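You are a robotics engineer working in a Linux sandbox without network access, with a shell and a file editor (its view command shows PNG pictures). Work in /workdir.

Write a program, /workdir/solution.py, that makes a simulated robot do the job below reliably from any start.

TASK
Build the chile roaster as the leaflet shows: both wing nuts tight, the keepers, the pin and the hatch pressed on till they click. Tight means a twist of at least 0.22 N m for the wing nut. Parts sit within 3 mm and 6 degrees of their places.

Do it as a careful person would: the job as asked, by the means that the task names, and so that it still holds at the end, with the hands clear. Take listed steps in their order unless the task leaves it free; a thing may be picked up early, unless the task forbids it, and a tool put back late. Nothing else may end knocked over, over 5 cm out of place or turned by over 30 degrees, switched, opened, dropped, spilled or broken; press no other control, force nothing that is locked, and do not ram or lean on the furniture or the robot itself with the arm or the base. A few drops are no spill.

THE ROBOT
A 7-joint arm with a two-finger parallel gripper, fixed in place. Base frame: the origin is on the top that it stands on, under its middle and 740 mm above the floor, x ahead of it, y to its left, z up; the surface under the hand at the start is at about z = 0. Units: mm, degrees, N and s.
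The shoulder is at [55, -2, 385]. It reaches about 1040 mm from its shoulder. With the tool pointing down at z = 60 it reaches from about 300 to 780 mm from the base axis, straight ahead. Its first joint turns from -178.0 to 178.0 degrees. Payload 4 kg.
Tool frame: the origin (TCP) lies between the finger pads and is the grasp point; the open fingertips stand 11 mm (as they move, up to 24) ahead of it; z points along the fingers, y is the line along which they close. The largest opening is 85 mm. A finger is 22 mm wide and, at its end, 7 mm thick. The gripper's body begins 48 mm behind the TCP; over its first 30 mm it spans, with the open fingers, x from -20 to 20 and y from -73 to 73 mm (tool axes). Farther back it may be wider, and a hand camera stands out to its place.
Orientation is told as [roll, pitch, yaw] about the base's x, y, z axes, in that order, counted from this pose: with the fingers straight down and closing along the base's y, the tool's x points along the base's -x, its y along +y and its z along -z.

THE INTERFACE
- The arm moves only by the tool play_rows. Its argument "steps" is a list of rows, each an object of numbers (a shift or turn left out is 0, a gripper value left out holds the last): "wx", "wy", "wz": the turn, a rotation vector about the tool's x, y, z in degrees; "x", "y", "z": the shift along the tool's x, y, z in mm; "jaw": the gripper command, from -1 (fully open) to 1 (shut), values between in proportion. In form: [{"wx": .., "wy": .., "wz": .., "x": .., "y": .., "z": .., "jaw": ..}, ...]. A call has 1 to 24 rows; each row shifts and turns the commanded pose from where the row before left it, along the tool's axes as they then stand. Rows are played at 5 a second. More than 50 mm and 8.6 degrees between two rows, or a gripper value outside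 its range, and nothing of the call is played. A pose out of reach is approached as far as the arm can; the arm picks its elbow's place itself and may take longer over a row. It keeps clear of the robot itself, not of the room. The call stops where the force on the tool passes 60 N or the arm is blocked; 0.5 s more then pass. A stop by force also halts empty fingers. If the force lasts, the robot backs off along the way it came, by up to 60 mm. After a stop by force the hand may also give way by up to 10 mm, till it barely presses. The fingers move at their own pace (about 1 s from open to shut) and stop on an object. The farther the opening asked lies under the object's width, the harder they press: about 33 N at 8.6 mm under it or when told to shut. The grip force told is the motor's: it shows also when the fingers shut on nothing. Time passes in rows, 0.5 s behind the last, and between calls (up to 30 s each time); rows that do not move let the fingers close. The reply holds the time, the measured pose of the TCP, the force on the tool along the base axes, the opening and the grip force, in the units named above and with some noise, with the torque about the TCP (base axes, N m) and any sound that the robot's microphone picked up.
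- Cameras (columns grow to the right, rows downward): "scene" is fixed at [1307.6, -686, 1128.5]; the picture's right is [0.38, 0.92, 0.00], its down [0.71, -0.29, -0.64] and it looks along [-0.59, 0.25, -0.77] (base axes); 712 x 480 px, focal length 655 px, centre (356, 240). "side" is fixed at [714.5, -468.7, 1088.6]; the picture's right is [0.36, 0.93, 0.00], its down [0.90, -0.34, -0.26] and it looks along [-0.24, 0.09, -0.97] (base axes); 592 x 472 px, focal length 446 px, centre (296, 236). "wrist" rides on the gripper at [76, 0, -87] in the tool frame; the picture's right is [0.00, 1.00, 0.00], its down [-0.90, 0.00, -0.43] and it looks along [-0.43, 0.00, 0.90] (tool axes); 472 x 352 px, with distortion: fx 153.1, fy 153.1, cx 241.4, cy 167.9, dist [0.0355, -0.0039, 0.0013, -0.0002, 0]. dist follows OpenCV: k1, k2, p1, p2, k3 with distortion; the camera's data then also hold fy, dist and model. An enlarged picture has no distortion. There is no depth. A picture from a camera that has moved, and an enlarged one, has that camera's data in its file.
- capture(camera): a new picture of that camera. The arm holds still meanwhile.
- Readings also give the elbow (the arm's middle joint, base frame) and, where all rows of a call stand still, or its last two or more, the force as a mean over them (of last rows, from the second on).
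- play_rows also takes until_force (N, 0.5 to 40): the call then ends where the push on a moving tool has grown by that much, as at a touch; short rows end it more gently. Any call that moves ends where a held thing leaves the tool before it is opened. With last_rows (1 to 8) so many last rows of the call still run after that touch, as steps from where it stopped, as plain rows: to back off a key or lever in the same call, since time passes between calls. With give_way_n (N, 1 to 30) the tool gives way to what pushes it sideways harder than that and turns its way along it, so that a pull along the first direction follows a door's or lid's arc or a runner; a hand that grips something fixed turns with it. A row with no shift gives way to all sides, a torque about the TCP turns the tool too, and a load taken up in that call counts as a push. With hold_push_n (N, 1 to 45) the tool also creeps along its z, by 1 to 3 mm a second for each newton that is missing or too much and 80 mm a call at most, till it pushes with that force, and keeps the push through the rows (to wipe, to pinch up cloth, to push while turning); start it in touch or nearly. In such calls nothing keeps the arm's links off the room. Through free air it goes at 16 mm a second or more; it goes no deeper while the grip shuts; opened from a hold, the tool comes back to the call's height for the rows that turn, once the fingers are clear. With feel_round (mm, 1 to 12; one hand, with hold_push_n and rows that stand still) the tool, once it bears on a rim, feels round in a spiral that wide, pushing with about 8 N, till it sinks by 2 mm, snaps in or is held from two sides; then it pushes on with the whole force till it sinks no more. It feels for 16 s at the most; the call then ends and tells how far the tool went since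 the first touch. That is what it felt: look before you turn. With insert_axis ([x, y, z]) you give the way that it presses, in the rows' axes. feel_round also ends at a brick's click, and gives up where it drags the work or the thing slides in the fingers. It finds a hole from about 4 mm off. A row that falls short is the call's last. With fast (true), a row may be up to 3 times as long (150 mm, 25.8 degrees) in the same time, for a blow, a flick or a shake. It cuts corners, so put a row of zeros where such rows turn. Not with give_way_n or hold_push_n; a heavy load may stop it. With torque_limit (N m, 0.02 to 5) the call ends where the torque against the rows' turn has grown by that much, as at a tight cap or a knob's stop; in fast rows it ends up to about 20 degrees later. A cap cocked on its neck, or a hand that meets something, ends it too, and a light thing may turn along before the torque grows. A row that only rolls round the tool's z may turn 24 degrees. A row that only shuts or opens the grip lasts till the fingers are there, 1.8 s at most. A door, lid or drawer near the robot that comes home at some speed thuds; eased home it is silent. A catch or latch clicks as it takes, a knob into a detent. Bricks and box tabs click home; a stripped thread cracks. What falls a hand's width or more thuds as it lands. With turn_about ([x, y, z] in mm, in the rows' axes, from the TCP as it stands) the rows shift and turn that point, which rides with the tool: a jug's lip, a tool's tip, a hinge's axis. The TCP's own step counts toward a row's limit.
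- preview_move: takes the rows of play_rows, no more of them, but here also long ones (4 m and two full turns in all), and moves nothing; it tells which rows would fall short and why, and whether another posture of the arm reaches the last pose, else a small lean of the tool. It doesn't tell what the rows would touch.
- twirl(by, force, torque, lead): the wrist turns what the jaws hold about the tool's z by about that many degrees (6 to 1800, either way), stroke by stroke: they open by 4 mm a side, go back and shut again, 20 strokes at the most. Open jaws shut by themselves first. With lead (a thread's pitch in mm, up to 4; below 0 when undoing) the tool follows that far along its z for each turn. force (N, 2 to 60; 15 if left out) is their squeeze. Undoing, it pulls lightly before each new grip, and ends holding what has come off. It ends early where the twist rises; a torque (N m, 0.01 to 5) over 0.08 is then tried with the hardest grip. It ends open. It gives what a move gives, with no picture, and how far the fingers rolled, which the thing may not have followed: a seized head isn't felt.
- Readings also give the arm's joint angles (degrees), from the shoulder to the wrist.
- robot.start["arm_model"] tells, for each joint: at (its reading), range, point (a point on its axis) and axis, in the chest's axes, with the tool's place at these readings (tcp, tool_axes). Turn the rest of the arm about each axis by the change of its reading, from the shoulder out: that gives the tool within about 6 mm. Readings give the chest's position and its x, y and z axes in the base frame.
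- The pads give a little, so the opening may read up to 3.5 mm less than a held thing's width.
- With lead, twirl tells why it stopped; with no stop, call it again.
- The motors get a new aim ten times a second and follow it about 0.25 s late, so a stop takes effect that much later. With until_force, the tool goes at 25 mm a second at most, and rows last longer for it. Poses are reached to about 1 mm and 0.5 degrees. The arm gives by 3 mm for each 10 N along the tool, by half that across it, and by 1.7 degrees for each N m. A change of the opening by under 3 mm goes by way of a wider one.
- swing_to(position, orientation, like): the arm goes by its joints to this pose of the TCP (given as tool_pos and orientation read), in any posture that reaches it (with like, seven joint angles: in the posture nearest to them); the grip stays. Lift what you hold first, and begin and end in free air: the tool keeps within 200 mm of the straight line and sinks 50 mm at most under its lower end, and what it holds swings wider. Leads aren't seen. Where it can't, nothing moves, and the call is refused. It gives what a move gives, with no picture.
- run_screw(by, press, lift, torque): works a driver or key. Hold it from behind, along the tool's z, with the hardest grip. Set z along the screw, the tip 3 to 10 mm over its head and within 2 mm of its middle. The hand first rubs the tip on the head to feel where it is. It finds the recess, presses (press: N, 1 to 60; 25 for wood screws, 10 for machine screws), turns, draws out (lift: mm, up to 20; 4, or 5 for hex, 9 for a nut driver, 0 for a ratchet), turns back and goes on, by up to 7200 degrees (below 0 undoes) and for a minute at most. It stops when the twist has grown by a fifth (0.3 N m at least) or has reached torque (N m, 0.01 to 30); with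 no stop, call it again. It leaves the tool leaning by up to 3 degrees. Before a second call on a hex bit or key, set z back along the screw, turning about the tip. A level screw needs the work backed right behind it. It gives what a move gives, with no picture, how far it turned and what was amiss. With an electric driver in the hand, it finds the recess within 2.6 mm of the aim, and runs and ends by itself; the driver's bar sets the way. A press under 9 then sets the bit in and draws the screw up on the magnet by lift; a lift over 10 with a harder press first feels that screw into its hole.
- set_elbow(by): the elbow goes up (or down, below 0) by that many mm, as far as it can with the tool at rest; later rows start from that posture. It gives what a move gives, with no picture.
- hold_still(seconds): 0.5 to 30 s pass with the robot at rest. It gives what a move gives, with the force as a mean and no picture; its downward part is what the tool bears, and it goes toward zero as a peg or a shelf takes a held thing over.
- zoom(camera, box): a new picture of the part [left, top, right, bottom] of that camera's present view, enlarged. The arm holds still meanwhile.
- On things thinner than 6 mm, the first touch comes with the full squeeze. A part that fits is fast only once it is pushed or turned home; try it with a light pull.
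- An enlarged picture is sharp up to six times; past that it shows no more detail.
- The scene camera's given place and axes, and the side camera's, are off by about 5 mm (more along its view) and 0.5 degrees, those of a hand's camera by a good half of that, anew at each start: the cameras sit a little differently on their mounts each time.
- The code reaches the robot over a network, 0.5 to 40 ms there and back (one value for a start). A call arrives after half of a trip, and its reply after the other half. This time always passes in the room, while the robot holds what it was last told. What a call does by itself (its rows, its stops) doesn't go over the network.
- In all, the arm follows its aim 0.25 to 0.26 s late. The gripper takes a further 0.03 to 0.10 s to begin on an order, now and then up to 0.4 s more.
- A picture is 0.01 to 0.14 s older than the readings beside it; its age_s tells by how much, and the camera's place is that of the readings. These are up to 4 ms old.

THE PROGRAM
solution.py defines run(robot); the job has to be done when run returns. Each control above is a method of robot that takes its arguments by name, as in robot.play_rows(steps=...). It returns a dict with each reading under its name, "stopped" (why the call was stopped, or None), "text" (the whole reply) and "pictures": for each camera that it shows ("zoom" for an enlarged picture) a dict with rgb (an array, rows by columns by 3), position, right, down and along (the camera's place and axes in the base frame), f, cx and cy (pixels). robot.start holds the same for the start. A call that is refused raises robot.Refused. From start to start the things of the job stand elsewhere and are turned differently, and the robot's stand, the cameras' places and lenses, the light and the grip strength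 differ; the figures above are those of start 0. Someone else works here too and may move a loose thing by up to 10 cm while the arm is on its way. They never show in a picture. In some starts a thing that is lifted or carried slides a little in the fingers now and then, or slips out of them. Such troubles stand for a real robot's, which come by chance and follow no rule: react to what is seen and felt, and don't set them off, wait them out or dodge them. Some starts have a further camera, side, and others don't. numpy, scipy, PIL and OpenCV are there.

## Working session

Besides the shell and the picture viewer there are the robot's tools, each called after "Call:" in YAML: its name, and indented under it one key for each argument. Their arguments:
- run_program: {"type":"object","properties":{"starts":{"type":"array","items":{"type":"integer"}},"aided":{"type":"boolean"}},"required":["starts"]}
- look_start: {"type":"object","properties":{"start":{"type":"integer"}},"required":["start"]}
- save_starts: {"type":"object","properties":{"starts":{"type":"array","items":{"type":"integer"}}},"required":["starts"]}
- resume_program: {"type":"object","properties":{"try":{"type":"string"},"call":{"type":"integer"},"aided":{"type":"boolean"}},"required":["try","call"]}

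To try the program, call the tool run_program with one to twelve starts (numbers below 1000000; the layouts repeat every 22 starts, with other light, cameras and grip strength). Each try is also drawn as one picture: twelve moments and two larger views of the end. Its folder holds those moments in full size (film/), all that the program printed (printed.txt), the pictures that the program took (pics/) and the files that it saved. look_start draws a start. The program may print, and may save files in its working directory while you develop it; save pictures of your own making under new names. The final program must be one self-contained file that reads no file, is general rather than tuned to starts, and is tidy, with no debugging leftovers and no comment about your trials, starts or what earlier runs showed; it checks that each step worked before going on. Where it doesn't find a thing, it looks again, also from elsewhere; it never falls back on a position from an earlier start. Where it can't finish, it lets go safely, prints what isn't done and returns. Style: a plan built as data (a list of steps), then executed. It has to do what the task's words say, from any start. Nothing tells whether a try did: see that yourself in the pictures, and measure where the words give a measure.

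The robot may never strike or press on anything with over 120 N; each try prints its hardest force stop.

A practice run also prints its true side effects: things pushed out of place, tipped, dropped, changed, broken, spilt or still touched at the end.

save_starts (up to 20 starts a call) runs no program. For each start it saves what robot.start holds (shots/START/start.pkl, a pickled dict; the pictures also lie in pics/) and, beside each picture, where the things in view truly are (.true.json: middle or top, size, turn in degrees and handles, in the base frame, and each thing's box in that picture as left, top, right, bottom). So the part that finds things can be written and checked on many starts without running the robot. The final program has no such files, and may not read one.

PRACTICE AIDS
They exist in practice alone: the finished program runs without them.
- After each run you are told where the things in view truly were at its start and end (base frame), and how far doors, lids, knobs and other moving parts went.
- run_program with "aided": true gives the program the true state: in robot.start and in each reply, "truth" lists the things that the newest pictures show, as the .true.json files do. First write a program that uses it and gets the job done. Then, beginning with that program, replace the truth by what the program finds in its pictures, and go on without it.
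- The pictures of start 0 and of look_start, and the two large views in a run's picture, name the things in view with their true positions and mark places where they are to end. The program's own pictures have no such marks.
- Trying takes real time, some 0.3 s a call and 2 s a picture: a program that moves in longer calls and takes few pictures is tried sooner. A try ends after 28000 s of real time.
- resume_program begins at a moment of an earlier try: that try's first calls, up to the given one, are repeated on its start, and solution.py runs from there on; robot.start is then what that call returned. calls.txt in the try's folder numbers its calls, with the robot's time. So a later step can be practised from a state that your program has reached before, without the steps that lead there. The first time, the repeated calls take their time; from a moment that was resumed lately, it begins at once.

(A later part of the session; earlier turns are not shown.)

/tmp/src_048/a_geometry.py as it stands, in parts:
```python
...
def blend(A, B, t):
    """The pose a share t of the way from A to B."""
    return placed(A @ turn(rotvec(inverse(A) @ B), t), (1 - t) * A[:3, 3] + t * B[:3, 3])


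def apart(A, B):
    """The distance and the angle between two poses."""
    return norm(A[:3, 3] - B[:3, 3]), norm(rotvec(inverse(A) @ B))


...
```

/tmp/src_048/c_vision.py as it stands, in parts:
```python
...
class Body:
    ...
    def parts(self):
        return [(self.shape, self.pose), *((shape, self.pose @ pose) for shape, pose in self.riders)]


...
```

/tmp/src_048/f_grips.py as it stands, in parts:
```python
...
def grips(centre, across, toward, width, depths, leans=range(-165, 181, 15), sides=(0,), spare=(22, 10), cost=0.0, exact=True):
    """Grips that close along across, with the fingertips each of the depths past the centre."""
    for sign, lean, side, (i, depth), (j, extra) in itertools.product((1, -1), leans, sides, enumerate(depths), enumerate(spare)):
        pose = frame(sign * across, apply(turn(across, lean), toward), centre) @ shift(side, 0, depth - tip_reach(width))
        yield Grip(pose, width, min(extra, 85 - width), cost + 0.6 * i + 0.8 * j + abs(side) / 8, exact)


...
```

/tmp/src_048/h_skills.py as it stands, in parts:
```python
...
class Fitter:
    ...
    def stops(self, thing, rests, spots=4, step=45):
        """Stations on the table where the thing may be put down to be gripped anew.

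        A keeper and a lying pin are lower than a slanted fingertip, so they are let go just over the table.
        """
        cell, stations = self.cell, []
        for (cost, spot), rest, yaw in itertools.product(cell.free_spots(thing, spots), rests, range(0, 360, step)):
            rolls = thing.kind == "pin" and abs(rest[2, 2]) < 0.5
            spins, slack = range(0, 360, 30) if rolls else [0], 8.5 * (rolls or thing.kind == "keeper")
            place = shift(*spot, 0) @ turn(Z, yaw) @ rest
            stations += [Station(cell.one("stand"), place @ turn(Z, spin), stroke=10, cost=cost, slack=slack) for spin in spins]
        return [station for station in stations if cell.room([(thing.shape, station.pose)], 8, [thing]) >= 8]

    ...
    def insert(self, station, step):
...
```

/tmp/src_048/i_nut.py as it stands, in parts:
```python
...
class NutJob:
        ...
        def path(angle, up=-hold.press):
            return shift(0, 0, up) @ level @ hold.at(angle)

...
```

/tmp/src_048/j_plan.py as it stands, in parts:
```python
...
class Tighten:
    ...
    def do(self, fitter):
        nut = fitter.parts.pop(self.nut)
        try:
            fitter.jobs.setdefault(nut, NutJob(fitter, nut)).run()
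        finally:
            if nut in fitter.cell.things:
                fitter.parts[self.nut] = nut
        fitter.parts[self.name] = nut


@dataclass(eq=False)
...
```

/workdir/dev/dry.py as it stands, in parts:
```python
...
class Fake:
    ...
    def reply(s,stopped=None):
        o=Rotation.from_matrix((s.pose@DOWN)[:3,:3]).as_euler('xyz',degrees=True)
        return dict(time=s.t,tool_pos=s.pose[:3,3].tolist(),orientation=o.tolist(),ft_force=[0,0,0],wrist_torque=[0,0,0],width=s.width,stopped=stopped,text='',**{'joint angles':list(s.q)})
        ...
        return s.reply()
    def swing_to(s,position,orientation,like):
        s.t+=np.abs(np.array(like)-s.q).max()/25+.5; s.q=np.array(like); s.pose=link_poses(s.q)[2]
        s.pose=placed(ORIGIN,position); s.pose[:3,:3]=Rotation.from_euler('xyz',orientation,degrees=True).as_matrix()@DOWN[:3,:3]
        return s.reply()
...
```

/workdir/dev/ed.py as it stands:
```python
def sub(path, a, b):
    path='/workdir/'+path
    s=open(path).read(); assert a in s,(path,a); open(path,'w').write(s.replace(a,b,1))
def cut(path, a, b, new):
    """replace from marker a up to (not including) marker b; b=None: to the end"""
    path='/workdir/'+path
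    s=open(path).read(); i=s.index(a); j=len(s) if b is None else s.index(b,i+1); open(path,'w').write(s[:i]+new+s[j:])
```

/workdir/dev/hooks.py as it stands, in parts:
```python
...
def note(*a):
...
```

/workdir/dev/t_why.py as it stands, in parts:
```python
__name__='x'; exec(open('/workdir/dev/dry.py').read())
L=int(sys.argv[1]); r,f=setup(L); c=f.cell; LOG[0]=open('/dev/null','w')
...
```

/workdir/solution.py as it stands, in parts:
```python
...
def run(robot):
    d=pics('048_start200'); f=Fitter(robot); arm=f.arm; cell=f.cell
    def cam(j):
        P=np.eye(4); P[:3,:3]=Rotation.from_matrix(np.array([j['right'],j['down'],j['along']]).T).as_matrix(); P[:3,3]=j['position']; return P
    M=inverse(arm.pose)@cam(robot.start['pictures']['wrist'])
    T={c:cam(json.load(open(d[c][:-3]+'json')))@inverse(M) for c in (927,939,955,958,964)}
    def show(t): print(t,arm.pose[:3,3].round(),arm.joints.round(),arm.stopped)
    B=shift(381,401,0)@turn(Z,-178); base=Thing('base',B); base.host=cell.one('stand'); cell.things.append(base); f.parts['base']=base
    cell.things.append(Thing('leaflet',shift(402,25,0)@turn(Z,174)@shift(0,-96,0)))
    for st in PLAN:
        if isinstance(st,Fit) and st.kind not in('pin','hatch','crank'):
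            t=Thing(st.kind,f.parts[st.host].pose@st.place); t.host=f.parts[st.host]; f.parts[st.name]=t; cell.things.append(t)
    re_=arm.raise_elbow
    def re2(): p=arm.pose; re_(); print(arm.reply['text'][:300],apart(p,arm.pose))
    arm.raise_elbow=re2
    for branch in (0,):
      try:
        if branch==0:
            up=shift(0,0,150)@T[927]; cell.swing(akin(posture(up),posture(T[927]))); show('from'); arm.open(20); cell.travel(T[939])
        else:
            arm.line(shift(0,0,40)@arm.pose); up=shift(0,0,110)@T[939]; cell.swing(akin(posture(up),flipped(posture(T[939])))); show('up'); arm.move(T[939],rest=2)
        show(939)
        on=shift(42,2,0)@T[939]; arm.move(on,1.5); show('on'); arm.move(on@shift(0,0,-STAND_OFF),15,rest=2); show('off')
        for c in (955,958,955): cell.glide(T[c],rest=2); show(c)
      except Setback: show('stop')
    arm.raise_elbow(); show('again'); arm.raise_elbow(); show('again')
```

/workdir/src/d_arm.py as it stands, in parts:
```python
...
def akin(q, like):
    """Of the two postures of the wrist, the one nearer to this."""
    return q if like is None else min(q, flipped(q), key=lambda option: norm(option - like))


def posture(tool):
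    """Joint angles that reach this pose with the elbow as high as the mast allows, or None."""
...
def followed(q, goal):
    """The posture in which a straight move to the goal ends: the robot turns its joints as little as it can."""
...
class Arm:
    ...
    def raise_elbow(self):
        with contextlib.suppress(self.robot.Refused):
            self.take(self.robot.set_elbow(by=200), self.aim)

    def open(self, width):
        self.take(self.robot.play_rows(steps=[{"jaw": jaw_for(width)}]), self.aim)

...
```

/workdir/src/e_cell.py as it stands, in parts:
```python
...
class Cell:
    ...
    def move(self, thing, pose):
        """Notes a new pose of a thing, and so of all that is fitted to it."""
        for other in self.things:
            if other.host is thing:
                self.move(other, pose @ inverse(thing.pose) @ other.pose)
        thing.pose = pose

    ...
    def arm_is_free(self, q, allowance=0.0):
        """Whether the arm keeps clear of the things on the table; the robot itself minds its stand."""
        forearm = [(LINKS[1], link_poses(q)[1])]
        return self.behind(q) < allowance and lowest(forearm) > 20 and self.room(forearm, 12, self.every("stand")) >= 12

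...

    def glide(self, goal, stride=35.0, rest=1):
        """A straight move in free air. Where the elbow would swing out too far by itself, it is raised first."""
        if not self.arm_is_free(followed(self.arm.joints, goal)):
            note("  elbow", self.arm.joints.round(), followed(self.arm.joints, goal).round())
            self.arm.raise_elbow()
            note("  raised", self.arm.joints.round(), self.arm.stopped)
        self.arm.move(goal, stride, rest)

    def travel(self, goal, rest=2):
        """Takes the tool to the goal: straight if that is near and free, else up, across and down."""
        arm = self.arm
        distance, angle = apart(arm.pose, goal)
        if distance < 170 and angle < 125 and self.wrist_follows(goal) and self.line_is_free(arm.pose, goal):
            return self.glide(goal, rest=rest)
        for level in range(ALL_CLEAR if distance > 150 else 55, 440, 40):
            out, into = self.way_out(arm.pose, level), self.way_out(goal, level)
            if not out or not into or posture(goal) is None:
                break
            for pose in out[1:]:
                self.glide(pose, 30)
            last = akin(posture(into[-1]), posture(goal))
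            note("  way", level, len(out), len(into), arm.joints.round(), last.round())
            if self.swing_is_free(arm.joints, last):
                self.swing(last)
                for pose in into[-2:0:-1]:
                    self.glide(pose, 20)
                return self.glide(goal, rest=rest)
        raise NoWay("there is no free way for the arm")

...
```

Call:
run_program:
  starts: [200]
  aided: true

```text
start 200: the program ran to its end; ended at 42 s after 15 calls; force stops 0; side effects: none; picture: runs/057_start200/film.png
truly, at the start (base frame, mm): roaster base middle [393.0, 393.0, 19.0], turned -179.0 degrees; roaster upright middle [161.0, 454.0, 56.0], turned -46.0 degrees; roaster upright middle [658.0, 414.0, 56.0], turned 90.0 degrees; flame spreader middle [697.0, 323.0, 8.0], turned -167.0 degrees; mesh drum middle [81.0, 272.0, 46.0], turned 176.0 degrees; crank middle [-30.0, 518.0, 35.0], turned -61.0 degrees; wing nut middle [503.0, 289.0, 11.0], turned -13.0 degrees; axle keeper middle [296.0, 270.0, 9.0], turned -177.0 degrees; wing nut middle [332.0, 251.0, 11.0], turned 91.0 degrees; axle keeper middle [356.0, 522.0, 9.0], turned -145.0 degrees; drum hatch middle [713.0, 173.0, 15.0], turned 22.0 degrees; linch pin middle [261.0, 473.0, 19.0], turned 37.0 degrees; crank holder middle [45.0, 440.0, 46.0], turned 180.0 degrees
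truly, at the end (base frame, mm): roaster base middle [393.0, 393.0, 19.0], turned -179.0 degrees; roaster upright middle [161.0, 454.0, 56.0], turned -46.0 degrees; roaster upright middle [658.0, 414.0, 56.0], turned 90.0 degrees; flame spreader middle [697.0, 323.0, 8.0], turned -167.0 degrees; mesh drum middle [81.0, 272.0, 46.0], turned 176.0 degrees; crank middle [-30.0, 518.0, 35.0], turned -61.0 degrees; wing nut middle [503.0, 289.0, 11.0], turned -13.0 degrees; axle keeper middle [296.0, 270.0, 9.0], turned -177.0 degrees; wing nut middle [332.0, 251.0, 11.0], turned 91.0 degrees; axle keeper middle [356.0, 522.0, 9.0], turned -145.0 degrees; drum hatch middle [713.0, 173.0, 15.0], turned 22.0 degrees; linch pin middle [261.0, 473.0, 19.0], turned 37.0 degrees; crank holder middle [45.0, 440.0, 46.0], turned 180.0 degrees; chile roaster leaflet middle [402.0, 25.0, 133.0], turned 174.0 degrees
from [176. 456. 238.] [ 83.  32. -22. 129. -82. -49. 125.] None
0   way 55 1 2 [83 32 -22 128 -83 -49 126] [59 39 -0 139 36 -27 -93]
939 [214. 383. 126.] [ 53.  39.  -3. 137.  39. -24. -92.] None
on [254. 386. 126.] [ 44.  40.  -8. 132.  49. -19. -96.] None
off [256. 352. 190.] [  19.   32.  -34.  134.   64.   -3. -108.] None
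955 [304. 330. 233.] [-13.  45. -72. 126.  56.  24. -90.] None
958 [270. 303. 197.] [ -5.  38. -54. 136.  66.   6. -99.] None
955 [304. 331. 232.] [-12.  44. -70. 126.  54.  23. -88.] None
time: 40.8
tool_pos: [304.3, 330.9, 232.2]
orientation: [-29.3, -0.9, -175.9]
ft_force: [-0.2, -0.3, -0.6]
wrist_torque: [0.0, -0.03, 0.0]
width: 20.6
finger_force: 0.0
joint angles: [13.3, 25.2, -27.6, 127.2, -43.7, 19.6, 7.1]
elbow: [234.0, 33.8, 766.2]
out of reach, approached as far as the arm c (np.float64(0.3741657386774184), np.float64(0.0))
again [304. 331. 232.] [ 13.  25. -28. 127. -44.  20.   7.] None
time: 42.1
tool_pos: [304.4, 330.9, 232.4]
orientation: [-29.3, -0.9, -175.9]
ft_force: [0.8, 0.1, 0.0]
wrist_torque: [0.05, 0.03, 0.0]
width: 20.6
finger_force: 0.0
joint angles: [24.3, 23.0, -13.1, 127.5, -55.3, 24.6, 18.2]
elbow: [210.2, 59.4, 771.8]
out of reach, approached as far as the arm can (np.float64(0.22360679774997896), np.float64(0.0))
again [304. 331. 232.] [ 24.  23. -13. 128. -55.  25.  18.] None
```

```bash
cd /workdir; python - <<'E'
import sys,re; sys.path.insert(0,'dev')
from ed import *
s=open('src/e_cell.py').read()
a=s.index('    def glide('); b=s.index('    def travel(')
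s=s[:a]+'''    def glide(self, goal, stride=35.0, rest=1):
        """A straight move in free air. Where the elbow would swing out too far by itself, it is raised first and halfway."""
        arm, end = self.arm, followed(self.arm.joints, goal)
        if abs(end[2]) > 30 and end[0] < MAST_AZIMUTH - 15 and not self.arm_is_free(end, -50):
            for share in (0, 0.5):
                arm.move(blend(arm.aim, goal, share), stride)
                note("  elbow", arm.joints.round(), end.round())
                arm.raise_elbow()
                note("  raised", arm.joints.round(), arm.stopped)
        arm.move(goal, stride, rest)

'''+s[b:]
open('src/e_cell.py','w').write(s)
sub('src/j_plan.py','''        fitter.parts[self.name] = nut
''','''        fitter.parts[self.name] = nut
        print(f"The {self.nut} took a twist of {fitter.jobs[nut].tightness:.2f} N m.")
''')
s=open('solution.py').read()
s=s.replace("print(arm.reply['text'][:300],apart(p,arm.pose))","print(arm.stopped)").replace("    arm.raise_elbow(); show('again'); arm.raise_elbow(); show('again')\n","")
open('solution.py','w').write(s)
sub('dev/dry.py','    def swing_to(','''    def set_elbow(s,by):
        s.q=akin(posture(s.pose),s.q); s.warn.add(f'{s.step}:elbow'); return s.reply()
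    def swing_to(''')
E
```

```text
(no output)
```

Call:
run_program:
  starts: [200]
  aided: true

```text
start 200: the program ran to its end; ended at 40 s after 17 calls; force stops 0; side effects: none; picture: runs/058_start200/film.png
truly, at the start (base frame, mm): roaster base middle [393.0, 393.0, 19.0], turned -179.0 degrees; roaster upright middle [161.0, 454.0, 56.0], turned -46.0 degrees; roaster upright middle [658.0, 414.0, 56.0], turned 90.0 degrees; flame spreader middle [697.0, 323.0, 8.0], turned -167.0 degrees; mesh drum middle [81.0, 272.0, 46.0], turned 176.0 degrees; crank middle [-30.0, 518.0, 35.0], turned -61.0 degrees; wing nut middle [503.0, 289.0, 11.0], turned -13.0 degrees; axle keeper middle [296.0, 270.0, 9.0], turned -177.0 degrees; wing nut middle [332.0, 251.0, 11.0], turned 91.0 degrees; axle keeper middle [356.0, 522.0, 9.0], turned -145.0 degrees; drum hatch middle [713.0, 173.0, 15.0], turned 22.0 degrees; linch pin middle [261.0, 473.0, 19.0], turned 37.0 degrees; crank holder middle [45.0, 440.0, 46.0], turned 180.0 degrees
truly, at the end (base frame, mm): roaster base middle [393.0, 393.0, 19.0], turned -179.0 degrees; roaster upright middle [161.0, 454.0, 56.0], turned -46.0 degrees; roaster upright middle [658.0, 414.0, 56.0], turned 90.0 degrees; flame spreader middle [697.0, 323.0, 8.0], turned -167.0 degrees; mesh drum middle [81.0, 272.0, 46.0], turned 176.0 degrees; crank middle [-30.0, 518.0, 35.0], turned -61.0 degrees; wing nut middle [503.0, 289.0, 11.0], turned -13.0 degrees; axle keeper middle [296.0, 270.0, 9.0], turned -177.0 degrees; wing nut middle [332.0, 251.0, 11.0], turned 91.0 degrees; axle keeper middle [356.0, 522.0, 9.0], turned -145.0 degrees; drum hatch middle [713.0, 173.0, 15.0],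 turned 22.0 degrees; linch pin middle [261.0, 473.0, 19.0], turned 37.0 degrees; chile roaster leaflet middle [402.0, 25.0, 133.0], turned 174.0 degrees; crank holder middle [45.0, 440.0, 46.0], turned 180.0 degrees
from [176. 456. 238.] [ 83.  32. -22. 129. -82. -49. 125.] None
0   way 55 1 2 [83 32 -22 128 -83 -49 126] [59 39 -0 139 36 -27 -93]
939 [214. 382. 126.] [ 53.  39.  -3. 137.  39. -25. -92.] None
on [254. 386. 127.] [ 43.  40.  -9. 132.  48. -19. -94.] None
off [256. 352. 189.] [  20.   32.  -33.  134.   64.   -4. -108.] None
0   elbow [20 32 -33 134 64 -4 -108] [-15 45 -76 128 58 26 -94]
None
0   raised [40 27 -6 135 84 -18 -129] None
0   elbow [41 24 2 132 103 -25 -144] [-15 45 -76 128 58 26 -94]
None
0   raised [41 24 2 132 103 -25 -144] None
955 [305. 331. 233.] [  43.   22.   11.  128.  114.  -33. -152.] None
958 [271. 304. 197.] [  34.   25.   -0.  138.   95.  -25. -129.] None
955 [305. 330. 232.] [  44.   22.   12.  128.  114.  -33. -151.] None
```

```bash
cd /workdir; cp /tmp/built_048.py solution.py; cat src/f_grips.py; grep -n "RESTS" -A12 src/b_models.py | head -70; cat dev/t_rests.py
```

```text
# ----------------------------------------------------------------------------
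# How parts rest and are gripped, and the search for grips that lead a part to its place.
# ----------------------------------------------------------------------------

STAND_OFF = 70.0     # the hand comes in along its fingers from this far
REGRIP_COST = 12.0
STEEPEST = 66        # the hand leans by no more than this over the table
STANDING = ("base", "holder", "leaflet")     # these are always found upright on the table


def resting(kind, down):
    """The pose over the origin of a part that lies on the face of its hull nearest to this direction."""
    shape = SHAPES[kind]
    faces = ConvexHull(shape.corners).equations[:, :3]
    down = faces[np.argmax(faces @ unit(np.array(down, float)))] if np.count_nonzero(down) > 1 else down
    pose = turn(unit(cross(down, -Z) + 1e-6 * X), angle_between(down, -Z)) @ shift(-shape.middle)
    return shift(0, 0, -lowest([(shape, pose)])) @ pose


def make_rests():
    """For each part, the firm poses that it may be put down in, and others that it may be found in."""
    faces = {
        "upright": ([-Z, -X, (0, 0.97, 0.25), (0, -0.97, 0.25)], [(0.9, 0, 0.45)]),
        "nut": ([-Z], [(0.3, 0.95, 0.1), (-0.3, 0.95, 0.1), Y, Z]),
        "spreader": ([-Z, Z, Y], []),
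        "drum": ([-Z, Z, *((0, s * 0.87, t * 0.5) for s in (-1, 1) for t in (-1, 1))], []),
        "keeper": ([-Z, Z, X], [Y]),
        "crank": ([(0.02, 1, -0.04), (0.02, -1, -0.04), (-0.98, 0, -0.2)], [-Z, -X]),
        "pin": ([X, Z], [-Z]),
        "hatch": ([-Z], [(0, 0.8, 0.6), (0.4, 0, 0.9)]),
    }
    firm, other = ({kind: [resting(kind, down) for down in groups[i]] for kind, groups in faces.items()} for i in (0, 1))
    return firm | {kind: [ORIGIN] for kind in STANDING}, other | {kind: [] for kind in STANDING}


FIRM_RESTS, OTHER_RESTS = make_rests()


@dataclass(eq=False)
class Grip:
    """pose: the tool in the part's frame. Only an exact grip serves to fit the part. graze: mm less to keep off the table."""
    pose: np.ndarray
    width: float
    spare: float
    cost: float
    exact: bool = False
    graze: float = 0.0


def grips(centre, across, toward, width, depths, leans=range(-165, 181, 15), sides=(0,), spare=(22, 10), cost=0.0, exact=True):
    """Grips that close along across, with the fingertips each of the depths past the centre."""
    for sign, lean, side, (i, depth), (j, extra) in itertools.product((1, -1), leans, sides, enumerate(depths), enumerate(spare)):
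        pose = frame(sign * across, apply(turn(across, lean), toward), centre) @ shift(side, 0, depth - tip_reach(width))
        yield Grip(pose, width, min(extra, 85 - width), cost + 0.6 * i + 0.8 * j + abs(side) / 8, exact)


def round_grips(centre, axis, width, depths, **options):
    """The grips across a round piece, from all sides."""
    first = cross(axis, Y)
    return [grip for angle in range(0, 180, 30) for grip in grips(centre, apply(turn(axis, angle), first), -axis, width, depths, **options)]


def make_grips():
    edgewise = (0, -7, 7)
    return {
        "upright": [*grips((-33, 0, 85), X, -Z, 5.8, (14,), spare=(30, 14)),
                    *grips((-33, 0, 100), Y, -Z, 33.8, (10, 1), cost=2, exact=False),
                    *grips((6, 0, 2.4), Z, -X, 4.8, (12,), range(-60, 61, 15), exact=False),
                    *(grip for s in (-1, 1) for grip in grips((-2, s * 30, 2.4), Z, -s * Y, 4.8, (10,), range(-90, 91, 15), exact=False))],
        "nut": [*grips((0, 0, 8), Y, -Z, 14, (5, 1), range(-60, 61, 15)),
                *grips((0, 0, 18), Y, -Z, 3.2, (4,), range(-15, 16, 15), cost=2),
                *grips((0, 0, 18), Y, -Z, 3.2, (5,), range(-45, 46, 15), (-9, 9), exact=False),
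                *grips((0, 0, 16), X, -Z, 35.6, (10, 4), sides=edgewise, cost=0.5)],
        "spreader": [grip for x in (0, -16, 16) for grip in grips((x, 0, 9), Y, -Z, 53.8, (6, 2, -2), cost=abs(x) / 30)]
        + [grip for x in (-52, 52) for grip in grips((x, 0, 9), Y, -Z, 53.8, (6, 2, -2), range(-45, 46, 15), cost=1, exact=False)]
        + [grip for s in (-1, 1) for grip in grips((0, s * 16, 8), Z, -s * Y, 16, (6,), range(-60, 61, 15), exact=False)],
        "drum": [grip for s in (-1, 1) for grip in grips((s * 58.7, 0, 45.7), X, -Z, 12.6, (26, 16), range(-20, 21, 10), spare=(20, 10))]
        + [grip for s in (-1, 1) for grip in round_grips((s * 85.5, 0, 0), X, 15.8, (9,), leans=(-90, 90), cost=6, exact=False)],
        "keeper": [*grips((0, 0, 10), Y, -Z, 43.8, (7, 3), sides=edgewise),
                   *grips((0, 0, 10), X, -Z, 15.2, (7, 3), sides=edgewise, cost=0.5),
                   *grips((0, 0, 8.5), Z, X, 17, (5,), exact=False)],
        "crank": [*round_grips((12, 0, 0), X, 22.2, (8, 4), leans=(-90, -75, -60, -45, 45, 60, 75, 90)),
                  *round_grips((38, 0, -50), X, 18.4, (7, 3, -0.5), leans=range(-105, 106, 15), cost=1),
                  *grips((7.5, 0, 0), X, -Z, 15, (8, 4), range(-105, 106, 15), cost=1, exact=False),
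                  *round_grips((54, 0, -50), X, 18.4, (10, 5), leans=range(-60, 61, 15), cost=1.5)],
        "pin": [*round_grips((0, 0, 31), Z, 14, (7, 3.5), sides=edgewise), *round_grips((0, 0, 28.5), Z, 14, (5,), cost=1),
                *round_grips((0, 0, 28.5), Z, 14, (5,), leans=(-135, -120, 120, 135), sides=(-6.5, 6.5), exact=False)],
        "hatch": round_grips((0, 0, 22), Z, 20, (10, 6, 2), leans=range(-75, 76, 15))
        + [*grips((0, 0, 7), Y, -Z, 47.4, (5,), sides=(0, -20, 20), cost=2, exact=False)],
        "holder": [*grips((-28, 20, 76), Y, -Z, 23.6, (12,), range(-60, 61, 15))],
    }


GRIPS = make_grips()


def pinch(points, tip):
    """The middle and width of these points, in the tool's axes, short of this depth, and how askew the pads would meet them."""
    points = points[points[:, 2] < tip]
    low, high = points[:, 1].min(), points[:, 1].max()
    one, other = (points[np.abs(points[:, 1] - side) < 0.7][:, ::2] for side in (low, high))
    offset = np.maximum(0, np.maximum(one.min(0) - other.max(0), other.min(0) - one.max(0)))
    return (low + high) / 2, high - low, norm(offset) / (high - low + 1)


def rough_grips(thing):
    """Grips from above on any piece of a thing, however it lies, that the pads meet squarely and well within their edges."""
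    cloud, found = np.vstack([thing.shape.cloud, thing.shape.skin[0]]), []
    slants = [(0, 0), *itertools.product((15, 30, 45), range(0, 360, 45))]
    for (lean, heading), spin in itertools.product(slants, range(0, 180, 12)):
        axes = placed(inverse(thing.pose), 0 * X) @ turn(Z, heading) @ turn(Y, lean) @ turn(Z, spin) @ DOWN
        points = cloud @ axes[:3, :3]
        for x, depth in itertools.product(np.linspace(points[:, 0].min() - 3, points[:, 0].max() + 3, 7), (6, 9, 13, 20)):
            inner, band = (points[np.abs(points[:, 0] - x) < half] for half in (9, 11))
            tip = inner[:, 2].min() + depth
            (y, width, askew), held = pinch(band, tip), pinch(inner, tip - 2)[1]
            if 2.5 < width < min(held + 0.7, 76) and askew < 0.25:
                cost = 6 + 8 * askew + (lean / 32) ** 2 + 12 / depth + abs(x - points[:, 0].mean()) / 15
                pose = axes @ shift(x, y, tip - tip_reach(width))
                found += [Grip(pose @ turn(Z, side), width, spare, cost + 8 / spare) for side in (0, 180) for spare in (12, 6)]
    return sorted(found, key=lambda grip: grip.cost + random.random())[:600]


def grazing_grips(nut):
    """Grips across the wings of a nut on its side, with one fingertip on the table to catch the low wing."""
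    wings, axis = nut.pose[:3, 0], nut.pose[:3, 2] * (1, 1, 0)
    across = wings * (1, 1, 0.3)
    fingers = cross(across, axis) * -np.sign(cross(across, axis)[2])
    for up, side in itertools.product((18, 23), (1, -1)):
        tool = frame(side * across, fingers, apply(nut.pose, up * Z))
        tool = tool @ shift(0, 0, lowest([(hand_at(35), tool)]) + 1)
        yield Grip(inverse(nut.pose) @ tool, 35, 10, up / 10 + random.random(), graze=3)


def makeshift_grips(thing):
    if thing.kind == "nut" and abs(thing.pose[2, 2]) < 0.25:
        return list(grazing_grips(thing))
    return [] if thing.kind == "drum" else rough_grips(thing)


@functools.cache
def suits(kind, grip):
    """Whether the shut hand keeps off the rest of the part; the drum is hollow."""
    return kind == "drum" and grip.exact or gap(hand_at(grip.width + 1), grip.pose, SHAPES[kind], ORIGIN, 1) > -0.2


@dataclass(eq=False)
class Station:
    """A part's place in its host's frame, the direction that it comes in along, and how far it goes in.

    The part may be let go as much as slack short of its place.
    """
    host: Thing
    place: np.ndarray
    along: np.ndarray = field(default_factory=lambda: -Z)
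    stroke: float = 25.0
    cost: float = 0.0
    slack: float = 0.0

    @property
    def pose(self):
        return self.host.pose @ self.place

    @property
    def way(self):
        return self.host.pose[:3, :3] @ self.along

    def release(self, shape, grip):
        """Where a part is let go on the table: tipped on its edge if the hand would lean too far. None if it would fall over."""
        place, fingers = self.place, (self.place @ grip.pose)[:3, 2]
        tip = angle_between(fingers, -Z) - STEEPEST + 3
        if tip > 3:
            corners, centre = apply(place, shape.corners), apply(place, shape.centre)
            plumb = centre[:2] + unit(fingers[:2]) * centre[2] * np.tan(np.radians(tip + 7))
            if cv2.pointPolygonTest(cv2.convexHull(np.float32(corners[corners[:, 2] < 1.5, :2])), plumb.tolist(), False) < 0:
                return None
            tipped = turn(unit(cross(fingers, -Z)), tip)
            edge = corners[apply(tipped, corners)[:, 2].argmin()]
            place = shift(*edge[:2], 0) @ tipped @ shift(-edge) @ place
        return replace(self, place=shift(self.slack * Z) @ place)


def awkwardness(cell, thing, station, grip, least=1.4):
    """How tight or strained it is to hold the thing at the station with this grip; None if under least mm are left."""
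    tool = station.pose @ grip.pose
    shut, opened = hand_at(grip.width + 1), hand_at(grip.width + grip.spare)
    if lowest([(shut, tool), (opened, tool)]) < least - grip.graze:
        return None
    back, lifted = tool @ shift(0, 0, -STAND_OFF), shift(-station.way * (station.stroke + 15)) @ tool
    postures = [posture(pose) for pose in (tool, back, lifted)]
    if any(q is None or abs(roll(q) - roll(postures[0])) > 70 for q in postures):
        return None
    shapes = [(opened, tool + t * (back - tool)) for t in (0, 0.2, 0.4, 0.7, 1)]
    shapes += [(shut, tool + t * (lifted - tool)) for t in np.linspace(0, 1, int(station.stroke / 10) + 3)]
    room = cell.room(shapes, 10, [thing])
    if room < least or not all(cell.arm_is_free(q) for q in postures[:2]):
        return None
    q = postures[0]
    return (10 - room) ** 2 / 25 + (max(0, abs(q[6]) - 130) / 20) ** 2 + max(0, 28 - q[3]) / 20 + abs(q[2]) / 50


def can_grip(cell, thing, pose):
    """Whether an easy grip would take the thing at this pose."""
    station = Station(cell.one("stand"), pose, stroke=6)
    easy = [grip for grip in GRIPS[thing.kind] if grip.cost < 1.5 and grip.pose[:3, 2] @ pose[2, :3] < -0.7]
    return any(suits(thing.kind, grip) and awkwardness(cell, thing, station, grip) is not None for grip in easy)


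def find_route(cell, thing, start, stops, goals, makeshift=False):
    """The easiest way from start to one of the goals: its cost, its first grip and the station that this leads to.

    The search runs over grips and stations in turn; what a link really costs is worked out when its turn comes.
    A makeshift way may be longer, begin with any grip that there is room for, and let the thing tip into its rests.
    """
    family = GRIPS[thing.kind] + (makeshift_grips(thing) if makeshift else [])
    fingers, own = np.array([grip.pose[:3, 2] for grip in family]), np.array([grip.cost for grip in family])
    order, queue, done = itertools.count(), [], {start}

    @functools.cache
    def leaning(station, tipping=False):
        lean = np.degrees(np.arccos(np.clip(-fingers @ station.pose[2, :3], -1, 1)))
        limit = 135 if tipping else 92 if station in goals or station.host.kind != "stand" else STEEPEST
        return np.where(lean < limit, (lean / 32) ** 2 + REGRIP_COST * (lean > STEEPEST) + station.cost, np.inf)

    def links(node, cost):
        """The links that lead on from a station or a grip's number, the most promising first."""
        if isinstance(node, Station):
            costs = cost + leaning(node) + own
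            for i in np.argsort(costs + to_goal):
                yield costs[i] + to_goal[i], costs[i], i, node, i
        else:
            costs = [(cost + leaning(goal)[node], goal) for goal in goals * family[node].exact]
            costs += [(cost + REGRIP_COST + leaning(stop, makeshift)[node], stop) for stop in stops]
            for total, station in sorted(costs, key=lambda link: link[0]):
                yield total, total, station, station if station in goals else station.release(thing.shape, family[node]), node

    def offer(source, path):
        link = next(source, None)
        if link is not None and link[0] < (8 if makeshift else 5) * REGRIP_COST:
            heapq.heappush(queue, (link[0], next(order), *link[1:], path, source))

    to_goal = np.min([leaning(goal) for goal in goals], 0) + [0 if grip.exact else np.inf for grip in family]
    to_goal = np.minimum(to_goal, REGRIP_COST)
    offer(links(start, 0.0), ())
    best = (np.inf,)
    for tries in range(100000):
        if not queue or queue[0][0] > best[0] - tries / 120:
            break
        total, _, cost, node, station, i, path, source = heapq.heappop(queue)
        if source is not None:
            offer(source, path)
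            is_new = station and node not in done and suits(thing.kind, family[i])
            extra = awkwardness(cell, thing, station, family[i]) if is_new else None
            if extra is not None and node in goals:
                best = min(best, (cost + extra, next(order), family[path[0]], (*path, node)[1]))
            elif extra is not None:
                heapq.heappush(queue, (total + extra, next(order), cost + extra, node, station, i, path, None))
        elif node not in done:
            done.add(node)
            offer(links(node, cost), (*path, node))
    DBG.append(tries)
    if best[0] == np.inf:
        raise Setback(f"no grip leads the {thing.kind} to its place")
    return best[0], *best[2:]
import sys; A=sys.argv[1:]; sys.argv=['x']
exec(open('/workdir/dev/dry.py').read().split("if __name__")[0])
def rt(f,t,goals):
    for m in (False,True):
        for cost,g,st,src,_ in f.routes([t],goals,m):
            return '%s%.0f/%.0f>%.0f/w%.0f'%('m'*m,cost,angle_between((t.pose@g.pose)[:3,2],-Z),angle_between((st.pose@g.pose)[:3,2],-Z),g.width)
    return '--%d'%DBG[-1]
RUN='044_start137'
cks=sorted(glob.glob(f'runs/{RUN}/ck_*.pkl'),key=lambda p:float(p.split('ck_')[1][:-4]))
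tags={}
for p in cks: tags.setdefault(pickle.load(open(p,'rb'))['tag'],p)
for name in ('right upright','right wing nut','flame spreader','drum','right keeper','crank','linch pin','hatch'):
    step=[s for s in PLAN if s.name==name][0]
    if A and step.kind not in A: continue
    r,f=setup(5,tags[name]); c=f.cell
    t=[t for t in c.every(step.kind) if not t.host][0]; spot=c.free_spots(t)[0][1]
    goals=[Station(f.parts[step.host],step.place@turn(Z,a),step.along,step.stroke) for a in step.twins]
    for rest in FIRM_RESTS[step.kind]+OTHER_RESTS[step.kind]:
        out=[]; t0=time.time()
        for yaw in (10,130,250):
            t.pose=shift(*spot,0)@turn(Z,yaw)@rest
            try: out.append(rt(f,t,goals))
            except Setback: out.append('--')
        print(step.kind,rest[2,:3].round(2).tolist(),*out,'%.0fs'%(time.time()-t0),flush=True)
```

```bash
cd /workdir; python - <<'E'
import sys,re; sys.path.insert(0,'dev')
from ed import *
sub('src/h_skills.py','8.5 * (rolls or thing.kind == "keeper")','8.5 * (rolls or thing.kind in ("keeper", "hatch", "spreader"))')
sub('src/h_skills.py','A keeper and a lying pin are lower than a slanted fingertip, so they are let go just over the table.','The flat parts and a lying pin are lower than a slanted fingertip, so they are let go just over the table.')
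E
time python dev/t_rests.py hatch spreader 2>&1 | grep -v "^[0-9]"
```

```text
spreader [0.0, 0.0, 1.0] 2/0>0/w54 2/0>0/w54 1/0>0/w54 0s
spreader [0.0, 0.0, -1.0] --99999 --99999 --99999 16s
spreader [0.0, -1.0, 0.0] m41/0>90/w16 m41/0>90/w16 m41/15>90/w16 20s
hatch [0.0, 0.0, 1.0] 1/0>1/w20 1/0>1/w20 1/0>1/w20 0s
hatch [0.0, -0.79, -0.61] m49/45>83/w9 m48/45>90/w9 m48/45>86/w74 12s
hatch [-0.4, 0.0, -0.92] --99999 --99999 --99999 22s
real	1m11.377s
user	1m10.669s
sys	0m0.105s
```

```bash
cd /workdir; cp /tmp/src_048/h_skills.py src/h_skills.py; sed -i 's/for tries in range(100000):/for tries in range(600000):/' src/f_grips.py; sed -i "s|return '%s%.0f/%.0f>%.0f/w%.0f'%(|return '%d:'%DBG[-1]+'%s%.0f/%.0f>%.0f/w%.0f'%(|" dev/t_rests.py; (python dev/t_rests.py hatch spreader 2>&1 | grep -v "^[0-9]" &  python dev/t_rests.py nut 2>&1 | grep -v "^[0-9]"; wait); grep -n "spreader\|hatch" -A7 src/b_models.py | head -60
```

```text
nut [0.0, 0.0, 1.0] 27:1/0>0/w14 33:1/0>0/w14 30:1/0>0/w14 0s
nut [-0.31, -0.95, -0.02] 30265:m37/6>91/w35 30966:m38/6>91/w35 29563:m36/6>91/w35 6s
nut [0.31, -0.95, -0.02] 32169:m38/6>91/w35 32163:m38/6>91/w35 31800:m38/6>91/w35 6s
nut [0.0, -1.0, 0.0] 507:24/60>30/w36 37198:m36/0>0/w36 41678:m36/0>0/w36 10s
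nut [0.0, 0.0, -1.0] --220505 --217592 --213726 35s
spreader [0.0, 0.0, 1.0] 55:2/0>0/w54 75:2/0>0/w54 65:1/0>0/w54 1s
spreader [0.0, 0.0, -1.0] --180172 181643:m81/0>0/w54 --169374 21s
spreader [0.0, -1.0, 0.0] 75031:m41/15>90/w16 72236:m41/15>90/w16 66202:m41/15>90/w16 20s
hatch [0.0, 0.0, 1.0] 57:1/0>1/w20 57:1/0>1/w20 57:1/0>1/w20 0s
hatch [0.0, -0.79, -0.61] 23557:m49/30>102/w10 18434:m48/45>90/w9 15639:m48/45>86/w31 12s
hatch [-0.4, 0.0, -0.92] 199762:m54/45>119/w66 194195:m50/36>120/w47 190190:m49/36>120/w47 34s
52:def make_spreader():
53-    pieces = [box((-74.9, 74.9), (-26.9, 26.9), (13.9, 16))]
54-    pieces += [box((-74.9, 74.9), (s * 26.9, s * 24.8), (0, 13.9)) for s in (-1, 1)]
55-    holes = [circle(3.9, (s * 64, 0), 8) for s in (-1, 1)]
56-    holes += [circle(3, (12 * i, 14 * j), 8) for i in range(-4, 5) for j in (-1, 0, 1)]
57-    marks = [flat(hole, 16) for hole in holes] + [(prism(hole, 2, [13.9]), -Z) for hole in holes]
58-    return Shape([("tan", piece) for piece in pieces], marks, 3)
59-
--
98:def make_hatch():
99-    return Shape([("steel", box((-57.9, 57.9), (-23.7, 23.7), (6.8, 8.3))),
100-                  ("steel", box((-51, 51), (-18, 18), (0, 6.8))),
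101-                  ("dark", lathe([(8.3, 4.9), (14, 4.9)], 2)),
102-                  ("wood", lathe([(14, 7), (16.2, 10), (28.2, 10), (30.1, 8.5)], 2, n=20))])
103-
104-
105-def make_holder():
--
151:    "base": make_base(), "upright": make_upright(), "nut": make_nut(), "spreader": make_spreader(),
152:    "drum": make_drum(), "keeper": make_keeper(), "crank": make_crank(), "pin": make_pin(), "hatch": make_hatch(),
153-    "holder": make_holder(), "leaflet": make_leaflet(),
154-    "stand": Shape([("dark", box((-86, 123), (-131, 210), (70, 101))), ("steel", lathe([(0, 105), (70, 105)], 2)),
155-                    ("dark", lathe([(101, 44), (120, 44)], 2, (-53, 170))),
156-                    ("dark", lathe([(120, 26), (900, 26)], 2, (-53, 170))),
157-                    ("steel", lathe([(101, 48), (430, 48)], 2, (60, 0)))], step=8),
158-}
```

```bash
cd /workdir; python - <<'E'
import sys,re; sys.path.insert(0,'dev')
from ed import *
sub('src/f_grips.py','range(600000)','range(300000)')
sub('src/f_grips.py','''        + [grip for s in (-1, 1) for grip in grips((0, s * 16, 8), Z,''','''        + [grip for x in (-30, 30) for grip in grips((x, 0, 1), Y, -Z, 53.8, (5,), (-135, -120, 120, 135), exact=False)]
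        + [grip for s in (-1, 1) for grip in grips((0, s * 16, 8), Z,''')
E
(python dev/t_rests.py spreader 2>&1 | grep -v "^[0-9]" & python dev/dry.py 2 4 7 17 -n; wait); cp dev/solution_dev.py solution.py
```

```text
2 err1.2crank upr:0>0 upr:0>0 nut:0>0 1.9/half:CCCttTTTTTTC nut:0>0 1.2/half:CCCttTTTTTTT spr:0>0 dru:0>0 kee:0>0 kee:0>0 cra:15>15 steer1 pin:0>0,60>30,60>30(10s) hat:0>0 steer1 sim 639 {}
4 err2.1keeper upr:0>0 upr:0>0 nut:0>0 1.9/half:CC-tttTPPHHC nut:0>0 1.9/half:CCCttTTTTTTT spr:15>15,0>0 dru:0>0 kee:0>0 kee:15>15 cra:9>2,30>61,55>64 steer1 pin:0>0 hat:15>15 steer1 sim 745 crank:elbow tightening_the_right_wing_nut:q7 {}
spreader [0.0, 0.0, 1.0] 55:2/0>0/w54 75:2/0>0/w54 65:1/0>0/w54 1s
spreader [0.0, 0.0, -1.0] 190868:m70/0>0/w54 190188:m70/0>0/w54 178791:m70/0>0/w54 27s
spreader [0.0, -1.0, 0.0] 73953:m41/15>90/w16 71815:m41/15>90/w16 67177:m41/15>90/w16 20s
7 err1.4keeper upr:0>0 upr:0>0 nut:0>0 1.2/half:CCCttTTTTTTT nut:0>0 2.0/half:CCCttTTPPHTC spr:0>0 dru:20>20 kee:0>0 kee:30>30 cra:2>2,30>61,33>45 steer1 pin:0>0 hat:0>0 steer1 sim 667 {}
17 err1.3crank upr:0>0 upr:0>0 nut:0>0 1.9/half:CC-tttTPPHHC nut:0>0 1.2/half:CCCttTTTTTTT spr:30>30,0>0 dru:0>0 kee:0>0 kee:0>0 cra:30>61,33>45 steer1 pin:0>0 hat:15>15 steer1 sim 656 crank:rolljump {}
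```

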